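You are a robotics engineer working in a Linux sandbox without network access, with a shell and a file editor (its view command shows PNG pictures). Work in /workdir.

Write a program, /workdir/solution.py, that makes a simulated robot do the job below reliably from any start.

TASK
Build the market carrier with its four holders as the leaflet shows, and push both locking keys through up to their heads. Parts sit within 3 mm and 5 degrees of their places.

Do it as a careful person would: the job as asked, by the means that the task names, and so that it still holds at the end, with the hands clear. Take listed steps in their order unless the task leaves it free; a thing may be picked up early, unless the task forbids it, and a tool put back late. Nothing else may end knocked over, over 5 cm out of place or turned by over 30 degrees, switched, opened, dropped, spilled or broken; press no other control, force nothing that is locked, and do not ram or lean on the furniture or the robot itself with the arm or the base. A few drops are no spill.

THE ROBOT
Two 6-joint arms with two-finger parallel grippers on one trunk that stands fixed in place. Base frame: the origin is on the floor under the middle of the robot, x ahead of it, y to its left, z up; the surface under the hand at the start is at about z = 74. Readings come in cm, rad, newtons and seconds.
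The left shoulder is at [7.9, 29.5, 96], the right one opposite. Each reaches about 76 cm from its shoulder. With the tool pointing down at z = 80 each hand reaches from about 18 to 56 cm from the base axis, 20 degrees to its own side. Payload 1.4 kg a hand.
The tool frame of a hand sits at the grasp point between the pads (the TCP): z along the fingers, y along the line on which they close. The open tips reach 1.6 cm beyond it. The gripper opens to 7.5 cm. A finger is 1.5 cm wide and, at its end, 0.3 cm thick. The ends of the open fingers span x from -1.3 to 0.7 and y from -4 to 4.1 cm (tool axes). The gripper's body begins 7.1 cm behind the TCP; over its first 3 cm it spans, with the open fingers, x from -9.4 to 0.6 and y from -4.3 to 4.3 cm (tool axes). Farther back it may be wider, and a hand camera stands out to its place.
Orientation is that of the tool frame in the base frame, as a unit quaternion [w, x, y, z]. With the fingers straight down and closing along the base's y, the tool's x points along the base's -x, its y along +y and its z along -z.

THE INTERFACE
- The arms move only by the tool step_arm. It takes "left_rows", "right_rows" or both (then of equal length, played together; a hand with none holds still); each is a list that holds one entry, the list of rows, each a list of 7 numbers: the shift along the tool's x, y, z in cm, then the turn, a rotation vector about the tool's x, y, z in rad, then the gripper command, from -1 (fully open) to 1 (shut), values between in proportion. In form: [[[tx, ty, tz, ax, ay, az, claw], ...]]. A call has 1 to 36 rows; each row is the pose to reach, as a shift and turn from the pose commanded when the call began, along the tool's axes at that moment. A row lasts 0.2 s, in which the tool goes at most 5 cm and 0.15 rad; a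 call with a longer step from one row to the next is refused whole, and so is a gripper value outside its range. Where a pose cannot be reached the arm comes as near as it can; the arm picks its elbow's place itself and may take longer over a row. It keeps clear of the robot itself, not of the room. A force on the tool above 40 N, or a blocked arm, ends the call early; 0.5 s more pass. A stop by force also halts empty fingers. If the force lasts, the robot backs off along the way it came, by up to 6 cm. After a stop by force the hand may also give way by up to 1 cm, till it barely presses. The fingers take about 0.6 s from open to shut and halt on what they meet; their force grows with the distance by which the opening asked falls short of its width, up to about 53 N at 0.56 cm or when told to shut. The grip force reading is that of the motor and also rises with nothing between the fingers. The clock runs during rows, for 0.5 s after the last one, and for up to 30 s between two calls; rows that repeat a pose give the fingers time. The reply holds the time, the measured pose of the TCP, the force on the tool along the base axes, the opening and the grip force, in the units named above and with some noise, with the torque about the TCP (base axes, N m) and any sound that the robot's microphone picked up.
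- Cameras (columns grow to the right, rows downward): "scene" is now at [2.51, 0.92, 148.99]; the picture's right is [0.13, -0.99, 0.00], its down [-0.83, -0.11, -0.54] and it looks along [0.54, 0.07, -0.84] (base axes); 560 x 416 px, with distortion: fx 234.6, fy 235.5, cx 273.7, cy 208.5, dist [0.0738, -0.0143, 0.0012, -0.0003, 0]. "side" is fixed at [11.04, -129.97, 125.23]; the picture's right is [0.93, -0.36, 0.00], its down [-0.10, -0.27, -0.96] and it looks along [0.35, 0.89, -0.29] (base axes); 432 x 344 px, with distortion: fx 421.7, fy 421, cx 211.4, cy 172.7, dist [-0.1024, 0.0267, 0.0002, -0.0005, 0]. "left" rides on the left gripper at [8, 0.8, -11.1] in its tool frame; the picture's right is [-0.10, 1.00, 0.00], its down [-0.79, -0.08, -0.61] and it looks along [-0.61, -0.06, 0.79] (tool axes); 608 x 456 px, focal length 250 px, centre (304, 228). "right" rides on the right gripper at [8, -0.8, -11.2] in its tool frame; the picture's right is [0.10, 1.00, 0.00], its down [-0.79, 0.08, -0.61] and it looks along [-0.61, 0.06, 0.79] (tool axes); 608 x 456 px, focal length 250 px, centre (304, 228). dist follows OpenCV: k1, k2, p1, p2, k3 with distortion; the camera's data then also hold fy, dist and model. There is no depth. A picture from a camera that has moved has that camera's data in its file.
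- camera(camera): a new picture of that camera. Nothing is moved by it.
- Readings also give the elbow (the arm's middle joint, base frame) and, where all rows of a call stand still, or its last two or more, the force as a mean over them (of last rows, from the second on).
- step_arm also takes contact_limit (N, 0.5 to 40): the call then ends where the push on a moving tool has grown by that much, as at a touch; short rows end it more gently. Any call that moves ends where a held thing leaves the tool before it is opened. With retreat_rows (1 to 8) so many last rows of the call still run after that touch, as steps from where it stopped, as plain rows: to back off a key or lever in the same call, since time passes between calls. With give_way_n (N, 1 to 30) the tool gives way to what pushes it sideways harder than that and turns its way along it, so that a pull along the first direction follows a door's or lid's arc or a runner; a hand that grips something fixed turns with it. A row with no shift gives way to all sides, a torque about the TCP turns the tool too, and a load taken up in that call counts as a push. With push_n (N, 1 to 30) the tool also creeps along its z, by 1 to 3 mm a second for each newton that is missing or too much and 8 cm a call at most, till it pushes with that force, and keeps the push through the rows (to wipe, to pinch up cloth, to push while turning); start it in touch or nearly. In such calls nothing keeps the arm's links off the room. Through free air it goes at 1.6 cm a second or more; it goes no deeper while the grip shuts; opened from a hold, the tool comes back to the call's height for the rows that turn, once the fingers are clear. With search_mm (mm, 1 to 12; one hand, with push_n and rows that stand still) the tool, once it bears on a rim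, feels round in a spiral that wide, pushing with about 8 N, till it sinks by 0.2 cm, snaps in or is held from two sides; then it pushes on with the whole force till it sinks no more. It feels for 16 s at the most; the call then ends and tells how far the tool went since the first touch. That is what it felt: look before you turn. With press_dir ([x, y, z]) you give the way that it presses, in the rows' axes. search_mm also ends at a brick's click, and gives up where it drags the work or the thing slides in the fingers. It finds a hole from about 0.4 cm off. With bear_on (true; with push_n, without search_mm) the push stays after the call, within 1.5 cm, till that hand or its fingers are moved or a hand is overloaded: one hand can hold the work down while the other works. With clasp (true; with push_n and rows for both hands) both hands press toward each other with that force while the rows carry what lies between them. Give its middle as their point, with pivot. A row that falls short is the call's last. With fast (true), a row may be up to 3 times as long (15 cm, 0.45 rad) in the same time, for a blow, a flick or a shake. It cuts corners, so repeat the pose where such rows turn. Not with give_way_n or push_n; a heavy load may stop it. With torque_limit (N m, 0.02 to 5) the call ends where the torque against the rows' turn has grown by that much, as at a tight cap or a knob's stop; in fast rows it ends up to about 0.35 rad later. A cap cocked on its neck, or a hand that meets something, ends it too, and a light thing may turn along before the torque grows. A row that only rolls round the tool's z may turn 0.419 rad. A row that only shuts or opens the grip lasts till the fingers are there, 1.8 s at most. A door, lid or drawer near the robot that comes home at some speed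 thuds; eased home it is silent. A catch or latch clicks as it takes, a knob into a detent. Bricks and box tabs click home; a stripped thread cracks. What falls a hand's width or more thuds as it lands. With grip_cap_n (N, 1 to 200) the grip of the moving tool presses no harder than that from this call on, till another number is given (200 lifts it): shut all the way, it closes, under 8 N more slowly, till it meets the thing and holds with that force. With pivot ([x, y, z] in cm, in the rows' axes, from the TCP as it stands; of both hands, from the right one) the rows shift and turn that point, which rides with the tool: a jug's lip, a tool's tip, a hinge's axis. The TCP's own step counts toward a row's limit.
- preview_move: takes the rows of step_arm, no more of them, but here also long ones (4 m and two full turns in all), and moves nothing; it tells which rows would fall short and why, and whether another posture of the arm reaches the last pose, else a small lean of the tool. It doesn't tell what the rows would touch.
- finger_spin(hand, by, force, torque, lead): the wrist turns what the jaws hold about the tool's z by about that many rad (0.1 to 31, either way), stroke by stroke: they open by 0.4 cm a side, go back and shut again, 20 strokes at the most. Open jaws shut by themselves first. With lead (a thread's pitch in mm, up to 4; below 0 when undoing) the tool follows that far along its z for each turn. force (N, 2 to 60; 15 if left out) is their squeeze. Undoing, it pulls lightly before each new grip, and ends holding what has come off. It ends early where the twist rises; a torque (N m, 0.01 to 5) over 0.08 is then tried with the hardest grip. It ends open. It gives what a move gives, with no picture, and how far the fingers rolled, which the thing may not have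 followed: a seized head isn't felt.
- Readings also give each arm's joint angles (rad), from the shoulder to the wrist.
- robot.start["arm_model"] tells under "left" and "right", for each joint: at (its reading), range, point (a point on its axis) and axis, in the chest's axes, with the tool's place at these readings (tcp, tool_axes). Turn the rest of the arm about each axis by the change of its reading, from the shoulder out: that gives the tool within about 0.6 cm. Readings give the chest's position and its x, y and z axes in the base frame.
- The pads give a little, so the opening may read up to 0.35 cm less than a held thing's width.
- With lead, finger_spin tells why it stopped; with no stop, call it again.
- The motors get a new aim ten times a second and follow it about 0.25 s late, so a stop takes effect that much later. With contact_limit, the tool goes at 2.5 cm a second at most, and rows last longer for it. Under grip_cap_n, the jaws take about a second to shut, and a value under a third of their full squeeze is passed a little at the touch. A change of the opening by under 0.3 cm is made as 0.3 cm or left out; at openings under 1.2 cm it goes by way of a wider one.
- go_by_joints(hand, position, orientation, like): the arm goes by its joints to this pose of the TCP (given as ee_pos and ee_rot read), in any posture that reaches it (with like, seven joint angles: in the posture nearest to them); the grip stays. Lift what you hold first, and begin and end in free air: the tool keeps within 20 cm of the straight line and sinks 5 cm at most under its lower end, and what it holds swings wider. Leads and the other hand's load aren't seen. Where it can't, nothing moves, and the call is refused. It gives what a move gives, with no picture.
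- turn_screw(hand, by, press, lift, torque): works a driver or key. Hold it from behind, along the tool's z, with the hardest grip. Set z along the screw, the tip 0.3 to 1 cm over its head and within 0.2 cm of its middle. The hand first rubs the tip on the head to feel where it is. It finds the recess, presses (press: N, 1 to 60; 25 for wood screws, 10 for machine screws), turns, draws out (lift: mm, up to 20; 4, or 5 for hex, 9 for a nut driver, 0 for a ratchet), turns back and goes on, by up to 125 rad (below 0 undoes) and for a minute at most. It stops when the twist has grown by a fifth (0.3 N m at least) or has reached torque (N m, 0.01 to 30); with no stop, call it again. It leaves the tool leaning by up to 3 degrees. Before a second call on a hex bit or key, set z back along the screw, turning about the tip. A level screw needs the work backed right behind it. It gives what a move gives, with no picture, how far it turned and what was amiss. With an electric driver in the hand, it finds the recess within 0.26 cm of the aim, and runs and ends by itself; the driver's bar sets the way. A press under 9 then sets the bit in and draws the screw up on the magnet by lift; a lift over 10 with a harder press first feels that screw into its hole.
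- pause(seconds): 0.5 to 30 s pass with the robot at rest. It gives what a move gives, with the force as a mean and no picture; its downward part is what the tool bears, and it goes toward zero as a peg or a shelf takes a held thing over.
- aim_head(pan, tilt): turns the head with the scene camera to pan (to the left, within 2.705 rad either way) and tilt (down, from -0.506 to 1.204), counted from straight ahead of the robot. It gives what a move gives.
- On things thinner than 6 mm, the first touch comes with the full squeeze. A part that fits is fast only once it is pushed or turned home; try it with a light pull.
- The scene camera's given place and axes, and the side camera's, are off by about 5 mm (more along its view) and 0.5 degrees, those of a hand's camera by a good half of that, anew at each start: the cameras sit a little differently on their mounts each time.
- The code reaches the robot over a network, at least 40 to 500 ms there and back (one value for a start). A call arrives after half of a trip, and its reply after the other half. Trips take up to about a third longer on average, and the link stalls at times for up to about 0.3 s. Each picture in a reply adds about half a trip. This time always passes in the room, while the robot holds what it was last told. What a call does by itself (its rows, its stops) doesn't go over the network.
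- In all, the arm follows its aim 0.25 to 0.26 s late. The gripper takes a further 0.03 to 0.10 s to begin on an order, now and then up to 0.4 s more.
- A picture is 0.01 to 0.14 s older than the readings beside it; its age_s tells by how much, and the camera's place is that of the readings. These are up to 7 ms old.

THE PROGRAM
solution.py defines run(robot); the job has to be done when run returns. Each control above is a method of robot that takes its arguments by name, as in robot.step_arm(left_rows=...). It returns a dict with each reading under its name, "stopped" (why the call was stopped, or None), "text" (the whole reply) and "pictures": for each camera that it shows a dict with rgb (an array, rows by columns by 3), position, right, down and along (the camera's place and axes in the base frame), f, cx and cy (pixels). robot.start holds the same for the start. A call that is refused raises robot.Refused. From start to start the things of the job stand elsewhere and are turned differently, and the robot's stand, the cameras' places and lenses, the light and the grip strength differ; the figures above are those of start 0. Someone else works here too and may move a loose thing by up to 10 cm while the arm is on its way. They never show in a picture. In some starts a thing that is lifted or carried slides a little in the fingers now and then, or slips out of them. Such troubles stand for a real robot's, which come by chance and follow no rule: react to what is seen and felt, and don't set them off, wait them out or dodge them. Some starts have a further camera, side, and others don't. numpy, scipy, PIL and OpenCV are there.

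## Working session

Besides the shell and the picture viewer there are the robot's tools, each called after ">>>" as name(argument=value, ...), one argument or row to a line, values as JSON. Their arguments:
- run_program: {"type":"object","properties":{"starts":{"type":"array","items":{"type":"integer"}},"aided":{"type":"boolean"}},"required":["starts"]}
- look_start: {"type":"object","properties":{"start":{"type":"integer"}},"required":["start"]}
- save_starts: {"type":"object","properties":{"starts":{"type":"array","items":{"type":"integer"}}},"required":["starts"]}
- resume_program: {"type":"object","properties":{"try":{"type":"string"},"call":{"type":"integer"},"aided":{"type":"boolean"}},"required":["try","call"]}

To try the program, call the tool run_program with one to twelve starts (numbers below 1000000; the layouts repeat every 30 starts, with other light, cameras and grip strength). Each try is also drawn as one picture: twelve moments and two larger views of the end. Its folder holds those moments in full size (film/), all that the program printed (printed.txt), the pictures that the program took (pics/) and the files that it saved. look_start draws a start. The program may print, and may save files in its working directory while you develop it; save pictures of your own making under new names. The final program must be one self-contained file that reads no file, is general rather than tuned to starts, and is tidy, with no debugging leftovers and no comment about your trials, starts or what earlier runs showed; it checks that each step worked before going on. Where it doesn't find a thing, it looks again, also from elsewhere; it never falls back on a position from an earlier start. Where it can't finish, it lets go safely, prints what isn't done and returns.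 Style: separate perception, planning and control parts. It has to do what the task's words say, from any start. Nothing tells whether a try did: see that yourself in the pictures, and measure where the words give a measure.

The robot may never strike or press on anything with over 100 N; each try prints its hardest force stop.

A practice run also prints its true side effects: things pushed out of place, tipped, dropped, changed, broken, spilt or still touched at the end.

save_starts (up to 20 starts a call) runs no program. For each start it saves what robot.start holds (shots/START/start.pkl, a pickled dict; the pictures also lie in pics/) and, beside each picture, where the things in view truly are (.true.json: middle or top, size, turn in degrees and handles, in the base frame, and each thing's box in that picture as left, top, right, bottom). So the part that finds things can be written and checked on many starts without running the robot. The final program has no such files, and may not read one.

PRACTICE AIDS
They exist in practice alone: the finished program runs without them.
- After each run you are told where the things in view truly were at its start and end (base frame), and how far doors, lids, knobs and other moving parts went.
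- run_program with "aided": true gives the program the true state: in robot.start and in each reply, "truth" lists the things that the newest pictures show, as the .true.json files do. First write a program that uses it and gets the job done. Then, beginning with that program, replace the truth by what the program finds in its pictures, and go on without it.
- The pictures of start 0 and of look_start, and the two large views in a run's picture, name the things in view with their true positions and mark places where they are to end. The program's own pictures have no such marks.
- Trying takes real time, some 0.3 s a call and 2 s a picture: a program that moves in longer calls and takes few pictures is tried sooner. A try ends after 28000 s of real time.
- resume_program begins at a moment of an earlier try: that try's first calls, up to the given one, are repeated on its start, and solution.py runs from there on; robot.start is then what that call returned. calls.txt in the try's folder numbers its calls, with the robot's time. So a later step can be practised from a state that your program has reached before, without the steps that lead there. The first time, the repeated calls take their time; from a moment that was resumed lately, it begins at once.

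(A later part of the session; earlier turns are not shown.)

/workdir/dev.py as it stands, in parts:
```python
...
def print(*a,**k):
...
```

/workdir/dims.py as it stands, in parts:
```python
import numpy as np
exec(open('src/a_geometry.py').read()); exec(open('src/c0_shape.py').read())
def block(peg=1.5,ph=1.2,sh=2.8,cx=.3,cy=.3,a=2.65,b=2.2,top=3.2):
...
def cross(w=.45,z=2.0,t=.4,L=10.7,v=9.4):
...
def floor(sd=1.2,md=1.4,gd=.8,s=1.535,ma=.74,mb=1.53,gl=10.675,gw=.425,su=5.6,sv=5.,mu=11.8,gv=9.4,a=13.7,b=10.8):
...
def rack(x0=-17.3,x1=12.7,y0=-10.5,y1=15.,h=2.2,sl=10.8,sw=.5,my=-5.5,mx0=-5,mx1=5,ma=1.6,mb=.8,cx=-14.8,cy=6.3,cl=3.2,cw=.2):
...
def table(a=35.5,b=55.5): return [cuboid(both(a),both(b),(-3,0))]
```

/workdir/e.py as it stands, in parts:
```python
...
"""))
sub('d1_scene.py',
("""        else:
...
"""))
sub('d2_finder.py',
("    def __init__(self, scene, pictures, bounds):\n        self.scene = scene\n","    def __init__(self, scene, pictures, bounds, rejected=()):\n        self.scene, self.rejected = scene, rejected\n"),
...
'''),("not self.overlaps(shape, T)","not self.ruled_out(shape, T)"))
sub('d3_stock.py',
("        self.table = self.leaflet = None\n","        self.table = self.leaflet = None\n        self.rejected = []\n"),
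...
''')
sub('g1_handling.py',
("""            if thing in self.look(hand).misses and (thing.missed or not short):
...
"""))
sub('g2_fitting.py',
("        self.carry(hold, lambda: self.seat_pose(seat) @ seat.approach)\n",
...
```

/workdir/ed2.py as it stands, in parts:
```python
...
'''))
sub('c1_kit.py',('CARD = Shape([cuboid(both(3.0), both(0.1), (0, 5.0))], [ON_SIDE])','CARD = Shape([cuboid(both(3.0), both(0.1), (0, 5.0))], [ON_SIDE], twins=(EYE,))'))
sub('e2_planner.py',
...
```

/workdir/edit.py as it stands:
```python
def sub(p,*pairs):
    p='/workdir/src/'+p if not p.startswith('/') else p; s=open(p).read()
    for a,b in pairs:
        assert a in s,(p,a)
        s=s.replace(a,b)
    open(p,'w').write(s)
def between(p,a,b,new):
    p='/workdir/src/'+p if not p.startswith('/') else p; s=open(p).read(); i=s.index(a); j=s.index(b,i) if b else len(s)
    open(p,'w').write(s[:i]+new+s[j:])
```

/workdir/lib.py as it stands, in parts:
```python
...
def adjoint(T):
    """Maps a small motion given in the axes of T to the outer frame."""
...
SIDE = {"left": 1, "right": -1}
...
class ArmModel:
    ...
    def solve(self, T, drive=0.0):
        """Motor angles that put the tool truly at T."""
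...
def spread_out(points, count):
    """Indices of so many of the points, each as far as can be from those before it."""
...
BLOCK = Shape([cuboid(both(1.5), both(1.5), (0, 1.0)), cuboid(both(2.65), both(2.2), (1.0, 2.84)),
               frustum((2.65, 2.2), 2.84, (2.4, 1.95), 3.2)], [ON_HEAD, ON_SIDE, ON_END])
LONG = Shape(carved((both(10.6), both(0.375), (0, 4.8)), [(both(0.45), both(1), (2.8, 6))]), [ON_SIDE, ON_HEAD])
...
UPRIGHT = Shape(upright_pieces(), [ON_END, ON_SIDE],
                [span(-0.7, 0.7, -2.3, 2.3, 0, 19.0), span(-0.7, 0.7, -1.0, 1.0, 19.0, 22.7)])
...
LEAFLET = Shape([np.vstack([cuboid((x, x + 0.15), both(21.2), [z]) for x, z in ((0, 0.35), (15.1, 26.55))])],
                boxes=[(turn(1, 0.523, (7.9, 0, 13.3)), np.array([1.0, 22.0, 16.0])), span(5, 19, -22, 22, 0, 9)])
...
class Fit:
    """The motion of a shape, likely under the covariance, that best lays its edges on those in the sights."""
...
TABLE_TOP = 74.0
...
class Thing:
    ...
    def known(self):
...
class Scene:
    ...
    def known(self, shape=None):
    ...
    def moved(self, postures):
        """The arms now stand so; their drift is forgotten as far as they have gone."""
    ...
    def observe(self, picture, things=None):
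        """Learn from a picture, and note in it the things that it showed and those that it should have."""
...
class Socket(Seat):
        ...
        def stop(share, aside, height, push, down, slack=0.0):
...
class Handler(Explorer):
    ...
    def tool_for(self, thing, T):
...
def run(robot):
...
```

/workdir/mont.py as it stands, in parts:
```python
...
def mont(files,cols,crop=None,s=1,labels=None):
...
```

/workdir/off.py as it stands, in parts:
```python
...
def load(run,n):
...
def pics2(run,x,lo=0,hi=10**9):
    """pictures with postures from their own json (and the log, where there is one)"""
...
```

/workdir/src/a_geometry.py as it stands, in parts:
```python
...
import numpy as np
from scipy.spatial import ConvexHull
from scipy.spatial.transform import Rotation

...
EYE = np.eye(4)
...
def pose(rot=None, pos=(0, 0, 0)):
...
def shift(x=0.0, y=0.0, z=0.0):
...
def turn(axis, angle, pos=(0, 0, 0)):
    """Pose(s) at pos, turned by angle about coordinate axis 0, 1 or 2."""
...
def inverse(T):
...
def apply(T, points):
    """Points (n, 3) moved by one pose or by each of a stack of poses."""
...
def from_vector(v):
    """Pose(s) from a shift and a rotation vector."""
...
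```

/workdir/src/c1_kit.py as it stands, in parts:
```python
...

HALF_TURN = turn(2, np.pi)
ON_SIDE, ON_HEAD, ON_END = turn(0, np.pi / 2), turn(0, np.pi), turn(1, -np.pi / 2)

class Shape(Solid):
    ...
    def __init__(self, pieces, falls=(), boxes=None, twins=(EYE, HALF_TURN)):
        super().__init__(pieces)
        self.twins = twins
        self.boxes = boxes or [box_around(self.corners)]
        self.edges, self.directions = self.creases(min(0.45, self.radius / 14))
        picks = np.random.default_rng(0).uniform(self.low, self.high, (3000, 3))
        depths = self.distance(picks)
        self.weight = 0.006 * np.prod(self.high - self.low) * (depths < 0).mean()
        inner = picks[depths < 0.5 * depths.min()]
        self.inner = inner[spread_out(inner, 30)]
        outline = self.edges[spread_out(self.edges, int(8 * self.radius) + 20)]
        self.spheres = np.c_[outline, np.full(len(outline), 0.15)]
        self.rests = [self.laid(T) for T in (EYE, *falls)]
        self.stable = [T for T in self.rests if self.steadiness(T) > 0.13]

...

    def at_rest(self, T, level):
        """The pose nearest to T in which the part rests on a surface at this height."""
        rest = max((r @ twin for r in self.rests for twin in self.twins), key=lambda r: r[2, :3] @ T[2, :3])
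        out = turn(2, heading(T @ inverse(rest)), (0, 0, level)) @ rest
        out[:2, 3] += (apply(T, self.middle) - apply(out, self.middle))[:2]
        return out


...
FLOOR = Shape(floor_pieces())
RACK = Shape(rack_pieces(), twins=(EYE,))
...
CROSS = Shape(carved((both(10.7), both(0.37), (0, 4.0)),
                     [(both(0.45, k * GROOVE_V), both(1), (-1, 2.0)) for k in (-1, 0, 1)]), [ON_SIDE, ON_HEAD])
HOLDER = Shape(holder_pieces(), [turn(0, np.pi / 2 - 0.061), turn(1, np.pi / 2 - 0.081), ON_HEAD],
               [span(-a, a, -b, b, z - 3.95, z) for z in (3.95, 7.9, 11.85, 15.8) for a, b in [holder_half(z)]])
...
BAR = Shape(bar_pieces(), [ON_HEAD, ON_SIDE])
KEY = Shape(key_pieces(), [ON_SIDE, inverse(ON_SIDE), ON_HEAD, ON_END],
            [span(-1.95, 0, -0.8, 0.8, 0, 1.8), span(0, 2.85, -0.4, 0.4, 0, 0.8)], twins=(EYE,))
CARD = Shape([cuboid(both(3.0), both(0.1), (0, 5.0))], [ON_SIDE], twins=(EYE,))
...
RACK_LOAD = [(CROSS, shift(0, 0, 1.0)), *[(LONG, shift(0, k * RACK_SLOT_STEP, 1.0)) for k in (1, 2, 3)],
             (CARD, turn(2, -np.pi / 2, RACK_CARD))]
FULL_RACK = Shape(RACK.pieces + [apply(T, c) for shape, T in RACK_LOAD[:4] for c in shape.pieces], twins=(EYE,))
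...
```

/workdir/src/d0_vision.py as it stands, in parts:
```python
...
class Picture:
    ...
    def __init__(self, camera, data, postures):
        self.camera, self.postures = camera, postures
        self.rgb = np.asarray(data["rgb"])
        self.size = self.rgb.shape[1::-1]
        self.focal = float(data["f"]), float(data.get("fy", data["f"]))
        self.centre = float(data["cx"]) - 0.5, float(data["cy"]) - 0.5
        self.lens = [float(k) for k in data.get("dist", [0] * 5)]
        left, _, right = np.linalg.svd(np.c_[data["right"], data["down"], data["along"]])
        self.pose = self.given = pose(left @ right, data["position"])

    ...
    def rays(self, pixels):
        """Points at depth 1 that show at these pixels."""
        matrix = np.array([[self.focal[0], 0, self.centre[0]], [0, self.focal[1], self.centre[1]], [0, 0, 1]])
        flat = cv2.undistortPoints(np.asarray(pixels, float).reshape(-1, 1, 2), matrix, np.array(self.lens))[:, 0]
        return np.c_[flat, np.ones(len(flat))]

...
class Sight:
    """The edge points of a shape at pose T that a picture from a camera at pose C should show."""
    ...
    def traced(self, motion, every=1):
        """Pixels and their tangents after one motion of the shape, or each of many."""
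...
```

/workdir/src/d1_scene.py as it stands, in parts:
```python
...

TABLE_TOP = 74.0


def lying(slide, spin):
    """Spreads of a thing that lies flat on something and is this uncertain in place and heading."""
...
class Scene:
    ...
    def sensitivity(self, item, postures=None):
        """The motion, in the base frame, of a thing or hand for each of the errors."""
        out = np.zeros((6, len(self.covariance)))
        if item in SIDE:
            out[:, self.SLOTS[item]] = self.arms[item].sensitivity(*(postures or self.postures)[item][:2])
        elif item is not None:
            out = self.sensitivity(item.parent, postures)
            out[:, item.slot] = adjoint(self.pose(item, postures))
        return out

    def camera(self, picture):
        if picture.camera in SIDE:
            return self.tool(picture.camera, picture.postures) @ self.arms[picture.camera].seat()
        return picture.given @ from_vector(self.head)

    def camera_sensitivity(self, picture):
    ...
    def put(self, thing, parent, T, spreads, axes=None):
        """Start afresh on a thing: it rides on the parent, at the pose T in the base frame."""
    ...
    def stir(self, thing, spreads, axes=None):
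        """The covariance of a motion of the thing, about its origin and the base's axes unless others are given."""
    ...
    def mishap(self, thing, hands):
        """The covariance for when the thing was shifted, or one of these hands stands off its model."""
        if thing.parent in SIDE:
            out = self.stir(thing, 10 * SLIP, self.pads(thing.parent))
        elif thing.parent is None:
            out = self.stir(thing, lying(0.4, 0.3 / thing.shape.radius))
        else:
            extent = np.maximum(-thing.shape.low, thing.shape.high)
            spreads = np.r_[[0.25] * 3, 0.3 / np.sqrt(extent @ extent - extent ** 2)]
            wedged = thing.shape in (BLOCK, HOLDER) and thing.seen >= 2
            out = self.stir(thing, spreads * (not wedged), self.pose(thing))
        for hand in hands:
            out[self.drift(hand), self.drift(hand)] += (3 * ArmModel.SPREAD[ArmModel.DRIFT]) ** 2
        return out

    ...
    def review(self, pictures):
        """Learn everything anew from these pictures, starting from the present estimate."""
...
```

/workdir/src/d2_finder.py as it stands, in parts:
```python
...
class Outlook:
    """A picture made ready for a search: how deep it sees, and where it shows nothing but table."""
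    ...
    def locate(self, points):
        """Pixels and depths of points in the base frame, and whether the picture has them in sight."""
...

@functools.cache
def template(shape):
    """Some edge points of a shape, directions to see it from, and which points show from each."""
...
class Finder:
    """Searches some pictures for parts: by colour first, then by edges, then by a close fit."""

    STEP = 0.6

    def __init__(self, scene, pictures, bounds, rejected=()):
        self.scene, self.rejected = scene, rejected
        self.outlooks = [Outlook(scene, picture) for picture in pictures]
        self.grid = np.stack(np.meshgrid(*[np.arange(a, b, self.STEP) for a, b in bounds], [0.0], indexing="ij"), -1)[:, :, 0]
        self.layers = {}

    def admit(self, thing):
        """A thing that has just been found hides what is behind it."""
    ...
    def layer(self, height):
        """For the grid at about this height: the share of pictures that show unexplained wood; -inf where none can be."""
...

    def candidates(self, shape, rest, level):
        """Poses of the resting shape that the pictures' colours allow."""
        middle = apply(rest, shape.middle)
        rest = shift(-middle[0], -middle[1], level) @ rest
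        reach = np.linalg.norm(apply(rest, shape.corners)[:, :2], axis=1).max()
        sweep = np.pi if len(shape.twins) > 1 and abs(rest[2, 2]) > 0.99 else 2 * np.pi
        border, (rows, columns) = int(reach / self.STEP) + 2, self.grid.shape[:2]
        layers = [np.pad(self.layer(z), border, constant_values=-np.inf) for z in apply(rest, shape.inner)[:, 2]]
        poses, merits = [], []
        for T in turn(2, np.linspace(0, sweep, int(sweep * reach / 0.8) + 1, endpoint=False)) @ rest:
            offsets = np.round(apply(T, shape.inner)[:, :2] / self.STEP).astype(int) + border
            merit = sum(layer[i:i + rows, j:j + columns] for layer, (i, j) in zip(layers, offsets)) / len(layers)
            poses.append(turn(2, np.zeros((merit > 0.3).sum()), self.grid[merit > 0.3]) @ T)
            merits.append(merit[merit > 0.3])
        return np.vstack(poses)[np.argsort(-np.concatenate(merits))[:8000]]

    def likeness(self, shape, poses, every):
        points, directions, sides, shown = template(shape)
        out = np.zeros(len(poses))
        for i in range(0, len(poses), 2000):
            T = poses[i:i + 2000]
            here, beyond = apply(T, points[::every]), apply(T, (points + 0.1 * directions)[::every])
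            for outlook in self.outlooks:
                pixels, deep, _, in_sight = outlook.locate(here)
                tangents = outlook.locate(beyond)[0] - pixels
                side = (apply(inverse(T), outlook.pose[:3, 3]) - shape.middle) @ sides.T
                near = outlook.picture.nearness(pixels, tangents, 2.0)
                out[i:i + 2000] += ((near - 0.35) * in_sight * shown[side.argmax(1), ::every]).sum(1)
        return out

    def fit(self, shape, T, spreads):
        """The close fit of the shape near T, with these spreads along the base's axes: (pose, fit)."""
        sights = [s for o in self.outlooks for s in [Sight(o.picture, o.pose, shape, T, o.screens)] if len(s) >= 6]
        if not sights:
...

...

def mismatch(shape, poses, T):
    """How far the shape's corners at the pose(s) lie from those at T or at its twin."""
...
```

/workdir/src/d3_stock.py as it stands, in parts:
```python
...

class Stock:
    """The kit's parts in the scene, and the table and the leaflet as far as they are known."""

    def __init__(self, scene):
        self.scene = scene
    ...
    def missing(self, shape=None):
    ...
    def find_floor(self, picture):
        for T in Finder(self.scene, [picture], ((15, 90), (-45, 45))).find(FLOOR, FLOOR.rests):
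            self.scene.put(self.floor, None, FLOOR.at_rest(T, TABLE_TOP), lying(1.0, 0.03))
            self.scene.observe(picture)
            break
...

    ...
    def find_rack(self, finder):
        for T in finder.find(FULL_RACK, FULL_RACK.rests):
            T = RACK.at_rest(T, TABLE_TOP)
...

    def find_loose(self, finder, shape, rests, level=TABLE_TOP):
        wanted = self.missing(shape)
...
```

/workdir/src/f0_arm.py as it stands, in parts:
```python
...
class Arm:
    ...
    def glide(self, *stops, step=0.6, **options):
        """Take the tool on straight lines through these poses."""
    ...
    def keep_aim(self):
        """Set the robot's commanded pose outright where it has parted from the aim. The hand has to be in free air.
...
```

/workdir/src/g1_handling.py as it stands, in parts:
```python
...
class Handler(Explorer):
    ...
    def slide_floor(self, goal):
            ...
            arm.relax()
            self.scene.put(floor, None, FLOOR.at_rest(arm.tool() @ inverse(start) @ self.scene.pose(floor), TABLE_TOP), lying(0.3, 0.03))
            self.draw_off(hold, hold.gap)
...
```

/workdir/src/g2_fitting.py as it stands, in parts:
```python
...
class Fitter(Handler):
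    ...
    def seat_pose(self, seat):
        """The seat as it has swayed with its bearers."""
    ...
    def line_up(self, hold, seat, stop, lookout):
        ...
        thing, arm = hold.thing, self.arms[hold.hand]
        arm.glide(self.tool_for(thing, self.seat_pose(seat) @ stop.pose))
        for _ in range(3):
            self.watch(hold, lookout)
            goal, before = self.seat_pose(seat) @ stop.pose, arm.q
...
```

```bash
cd /workdir && cat > ed9.py <<'EOF'
from edit import sub, between
sub('g2_fitting.py',('''        arm.glide(self.tool_for(thing, self.seat_pose(seat) @ stop.pose))
        for _ in range(3):''','''        arm.glide(self.tool_for(thing, self.seat_pose(seat) @ stop.pose))
        arm.keep_aim()
        for _ in range(3):'''))
between('d2_finder.py','@functools.cache\ndef template','@functools.cache\ndef template','''class Relief:
    """Points in space on which the hand cameras' pictures agree, found by laying them on one level plane after the other."""

    CELL, RISE, WINDOW = 0.14, 0.25, 2.2

    def __init__(self, outlooks, bounds):
        (x0, x1), (y0, y1) = bounds
        self.cells = np.float32(np.meshgrid(np.arange((x1 - x0) / self.CELL), np.arange((y1 - y0) / self.CELL)))
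        self.views = [(outlook, self.maps(outlook)) for outlook in outlooks if outlook.picture.camera in SIDE]
        best, heights = np.zeros((2, *self.cells.shape[1:]))
        for z in np.arange(TABLE_TOP - 0.25, TABLE_TOP + 26, self.RISE):
            agreement = self.agreement(np.array([[self.CELL, 0, x0], [0, self.CELL, y0], [0, 0, z], [0, 0, 1]]))
            best, heights = np.maximum(best, agreement), np.where(agreement > best, z, heights)
        points = np.stack([x0 + self.CELL * self.cells[0], y0 + self.CELL * self.cells[1], heights], -1)
        self.points = points[(best > 0.55) & (heights > TABLE_TOP + 0.4)]

    @staticmethod
    def maps(outlook):
        level = np.log(cv2.GaussianBlur(outlook.picture.colour, (0, 0), 0.6) + 14).mean(2)
        depth = np.kron(outlook.depth, np.ones((outlook.CELL, outlook.CELL)))[:len(level), :len(level[0])]
        return np.float32(np.dstack([level - cv2.GaussianBlur(level, (0, 0), 2.5), depth, outlook.bareness]))

    def agreement(self, plane):
        """The mean correlation of the pictures' textures on the plane; 0 where they look through it at the table."""
        total, energy, count, against = np.zeros((4, *self.cells.shape[1:]), np.float32)
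        for outlook, maps in self.views:
            local = np.float32(inverse(outlook.pose) @ plane)[:3]
            texture, depth, bareness = cv2.split(cv2.warpPerspective(maps, outlook.picture.matrix @ local, total.shape[::-1],
                                                                     flags=cv2.INTER_LINEAR | cv2.WARP_INVERSE_MAP))
            deep = local[2, 0] * self.cells[0] + local[2, 1] * self.cells[1] + local[2, 2]
            shown = (deep > 8) & (deep < np.minimum(depth + 1, 65))
            texture *= shown / np.sqrt(cv2.GaussianBlur(texture * texture, (0, 0), self.WINDOW) + 0.008 ** 2)
            total += texture
            energy += texture * texture
            count += shown
            against += shown & (bareness > 3)
        correlation = (total * total - energy) / np.maximum(count * (count - 1), 6)
        return cv2.GaussianBlur(correlation, (0, 0), self.WINDOW) * (against <= count // 6)

    def explain(self, solid, T):
        near = np.flatnonzero(np.linalg.norm(self.points - apply(T, solid.middle), axis=1) < solid.radius + 1)
        self.points = np.delete(self.points, near[solid.distance(apply(inverse(T), self.points[near])) < 0.55], 0)

    def heaps(self):
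        """The largest groups of points that lie close together, thinned out."""
        points = self.points[np.unique(np.floor(self.points / 0.35), axis=0, return_index=True)[1]]
        if not len(points):
            return []
        tree = cKDTree(points)
        labels = connected_components(tree.sparse_distance_matrix(tree, 1.6))[1]
        sizes = np.bincount(labels)
        return [points[labels == label] for label in np.argsort(-sizes)[:4] if sizes[label] >= 15]


GRAIN = 0.25


@functools.cache
def distance_field(shape):
    """The corner of a grid around the shape, and at each of its points the distance's slope and the distance."""
    corner = shape.low - 2.5
    grid = np.stack(np.meshgrid(*[np.arange(a, b + 2.5, GRAIN) for a, b in zip(corner, shape.high)], indexing="ij"), -1)
    distance = np.array([shape.distance(slab.reshape(-1, 3)).reshape(slab.shape[:2]) for slab in grid])
    return corner, np.float32(np.stack([*np.gradient(distance, GRAIN), distance], -1))


def surface_near(shape, points):
    """For points in the shape's frame: the normal of the surface next to each, and the distance from it."""
    corner, field = distance_field(shape)
    cells = np.clip(np.round((points - corner) / GRAIN).astype(int), 0, np.subtract(field.shape[:3], 1))
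    near = field[cells[..., 0], cells[..., 1], cells[..., 2]]
    return near[..., :3], near[..., 3] + (near[..., :3] * (points - corner - GRAIN * cells)).sum(-1)


def draped(shape, heap, rng, count=3000):
    """Poses at which the shape's upper side meets the heap of points, from random beginnings, and how well each does."""
    heap = heap[spread_out(heap, 120)]
    tilts = rng.normal(size=(count, 3)) * rng.choice((0.1, 0.35, 1.0), (count, 1))
    poses = (turn(2, rng.uniform(0, 2 * np.pi, count)) @ from_vector(np.c_[0 * tilts, tilts])
             @ rng.choice(shape.rests, count))
    poses[:, :3, 3] += rng.choice(heap, count) - (poses @ np.c_[rng.choice(shape.edges, count), np.ones(count)][..., None])[:, :3, 0]
    damping = np.diag(np.repeat((0.3, 0.1 * shape.radius ** 2), 3))
    for reach in (2.0, 2.0, 1.4, 1.0, 0.8, 0.6, 0.5, 0.45, 0.45):
        local = apply(inverse(poses), heap)
        normals, distances = surface_near(shape, local)
        weights = np.maximum(1 - (distances / reach) ** 2, 0) ** 2 * ((normals * poses[:, None, 2, :3]).sum(-1) > -0.45)
        rows = np.concatenate([normals, np.cross(local - shape.middle, normals)], -1)
        weighted = np.swapaxes(rows * weights[..., None], 1, 2)
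        steps = np.linalg.solve(weighted @ rows + damping, weighted @ distances[..., None])[..., 0]
        poses = poses @ shift(*shape.middle) @ from_vector(steps) @ shift(*-shape.middle)
        kept = np.argsort(-weights.sum(1))[:max(600, int(0.7 * len(poses)))]
        poses, merits = poses[kept], weights.mean(1)[kept]
    return poses, merits


''')
sub('d0_vision.py',('''        self.lens = [''','''        self.matrix = np.array([[self.focal[0], 0, self.centre[0]], [0, self.focal[1], self.centre[1]], [0, 0, 1]])
        self.lens = ['''),('''        matrix = np.array([[self.focal[0], 0, self.centre[0]], [0, self.focal[1], self.centre[1]], [0, 0, 1]])
        flat = cv2.undistortPoints(np.asarray(pixels, float).reshape(-1, 1, 2), matrix,''','''        flat = cv2.undistortPoints(np.asarray(pixels, float).reshape(-1, 1, 2), self.matrix,'''))
sub('a_geometry.py',('from scipy.spatial import ConvexHull\n','from scipy.sparse.csgraph import connected_components\nfrom scipy.spatial import ConvexHull, cKDTree\n'))
EOF
python3 ed9.py
cat > sw2.py <<'EOF'
from off import *
from mont import mont
import time
def case(run,snap,lo,hi,drop):
    x=load(run,snap); sc=x.scene
    for t in sc.known():
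        if drop(t,sc.pose(t)): t.local=None
    P=[p for p in pics2(run,x,lo,hi)]
    for p in P: sc.moved(p.postures); sc.observe(p)
    return x,P
CASES={'8':(lambda:case('025_start8',94,0,41,lambda t,T:t.shape is UPRIGHT and T[0,3]>75),(40,-28),UPRIGHT),
 '7':(lambda:case('025_start7',413,429,450,lambda t,T:t.shape is LONG and abs(T[1,3]+23.5)<1),(54,-22),LONG),
 '1':(lambda:case('025_start1',118,139,157,lambda t,T:t.shape is BLOCK and abs(T[1,3]-44.3)<1 and T[0,3]<45),(55,-2),BLOCK)}
def draw(o,shape,T,col,im):
    s=Sight(o.picture,o.pose,shape,T,o.screens)
    for u in s.traced(EYE)[0]: cv2.circle(im,tuple(np.int32(u*16)),14,col,-1,cv2.LINE_AA,4)
def crop(o,im,point,h=110):
    u=o.locate(np.array([point]))[0][0]; return cv2.getRectSubPix(im,(2*h,2*h),(float(u[0]),float(u[1])))
if __name__=='__main__':
  ims=[]
  for k,(f,c,shape) in CASES.items():
    x,P=f(); sc=x.scene; O=[Outlook(sc,p) for p in P]; t0=time.time()
    r=Relief(O,[(c[0]-17,c[0]+17),(c[1]-17,c[1]+17)]); t1=time.time(); n0=len(r.points)
    for t in sc.known(): r.explain(t.shape,sc.pose(t))
    r.explain(LEAFLET,x.stock.leaflet)
    H=r.heaps(); print(k,len(O),'t%.1f'%(t1-t0),n0,len(r.points),[(len(h),h.mean(0).round(0)) for h in H]); t0=time.time()
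    poses,m=draped(shape,H[0],sc.rng); print('  t%.1f'%(time.time()-t0),m[[0,10,50,200]],apply(poses[0],shape.middle),poses[0][2,:3])
    for o in sorted([o for o in O if o.picture.camera in SIDE],key=lambda o:-len(Sight(o.picture,o.pose,shape,poses[0],o.screens)))[:3]:
        im=np.uint8(255*(o.picture.rgb[:,:,::-1]/255)**.75).copy(); draw(o,shape,poses[0],(0,255,0),im)
        for u in o.locate(H[0])[0]: cv2.circle(im,tuple(np.int32(u*16)),8,(255,0,255),-1,cv2.LINE_AA,4)
        ims.append(crop(o,im,apply(poses[0],shape.middle)))
  cv2.imwrite('v.jpg',mont(ims,3,s=1.5),[1,88])
EOF
python3 sw2.py
```

```text
8 17 t2.3 17084 3845 [(759, array([ 36., -30.,  79.])), (179, array([ 39., -33.,  78.])), (34, array([ 51., -40.,  76.])), (26, array([ 49., -36.,  77.]))]
  t0.3 [0.69 0.63 0.52 0.32] [ 37.48 -29.29  78.49] [ 0.74  0.68 -0.01]
7 10 t1.4 16530 2105 [(293, array([ 54., -24.,  81.])), (42, array([ 64., -38.,  79.])), (34, array([ 69., -38.,  79.])), (33, array([ 67., -20.,  76.]))]
  t0.2 [0.95 0.94 0.9  0.72] [ 53.73 -21.75  80.24] [0.07 1.   0.05]
1 8 t1.0 16364 1013 [(126, array([60., -5., 78.])), (35, array([ 45., -18.,  87.])), (25, array([ 47., -18.,  84.])), (19, array([ 40., -18.,  87.]))]
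  t0.2 [0.86 0.86 0.78 0.67] [60.78 -4.72 77.42] [ 0. -0. -1.]
```

View /workdir/v.jpg

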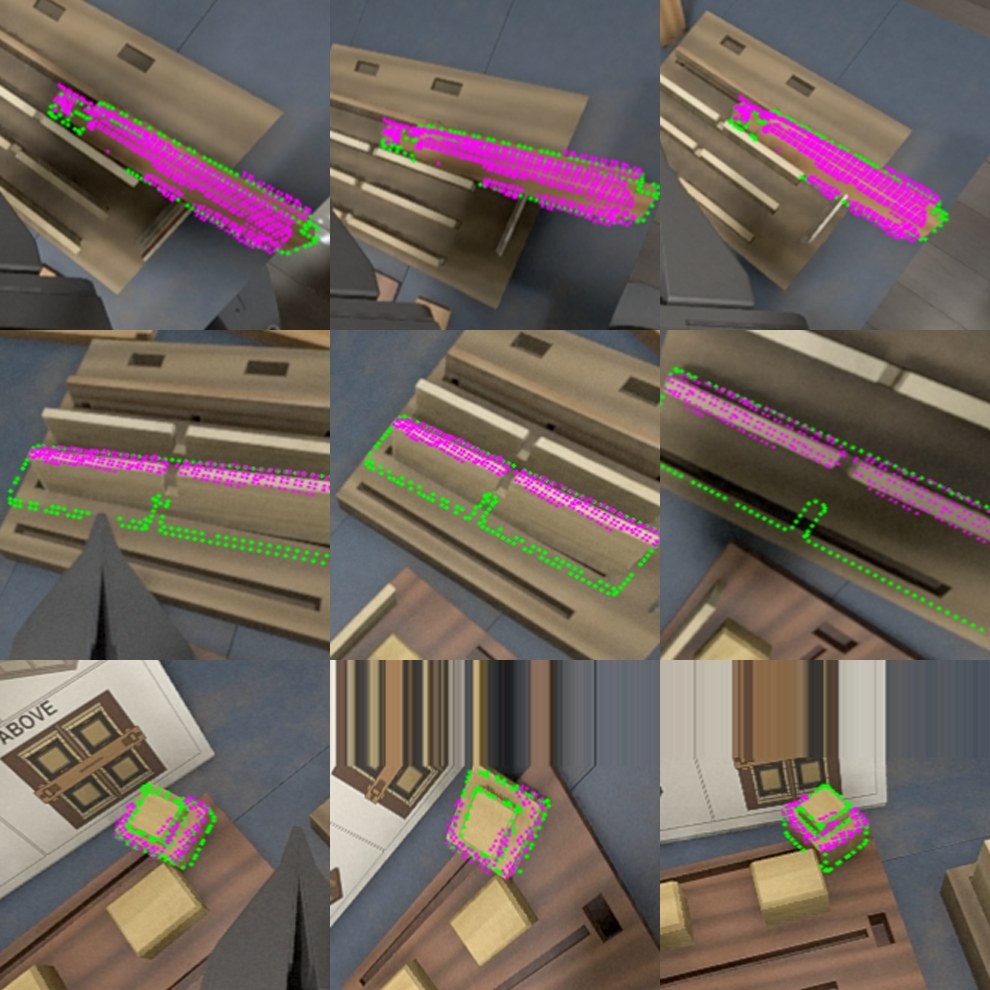

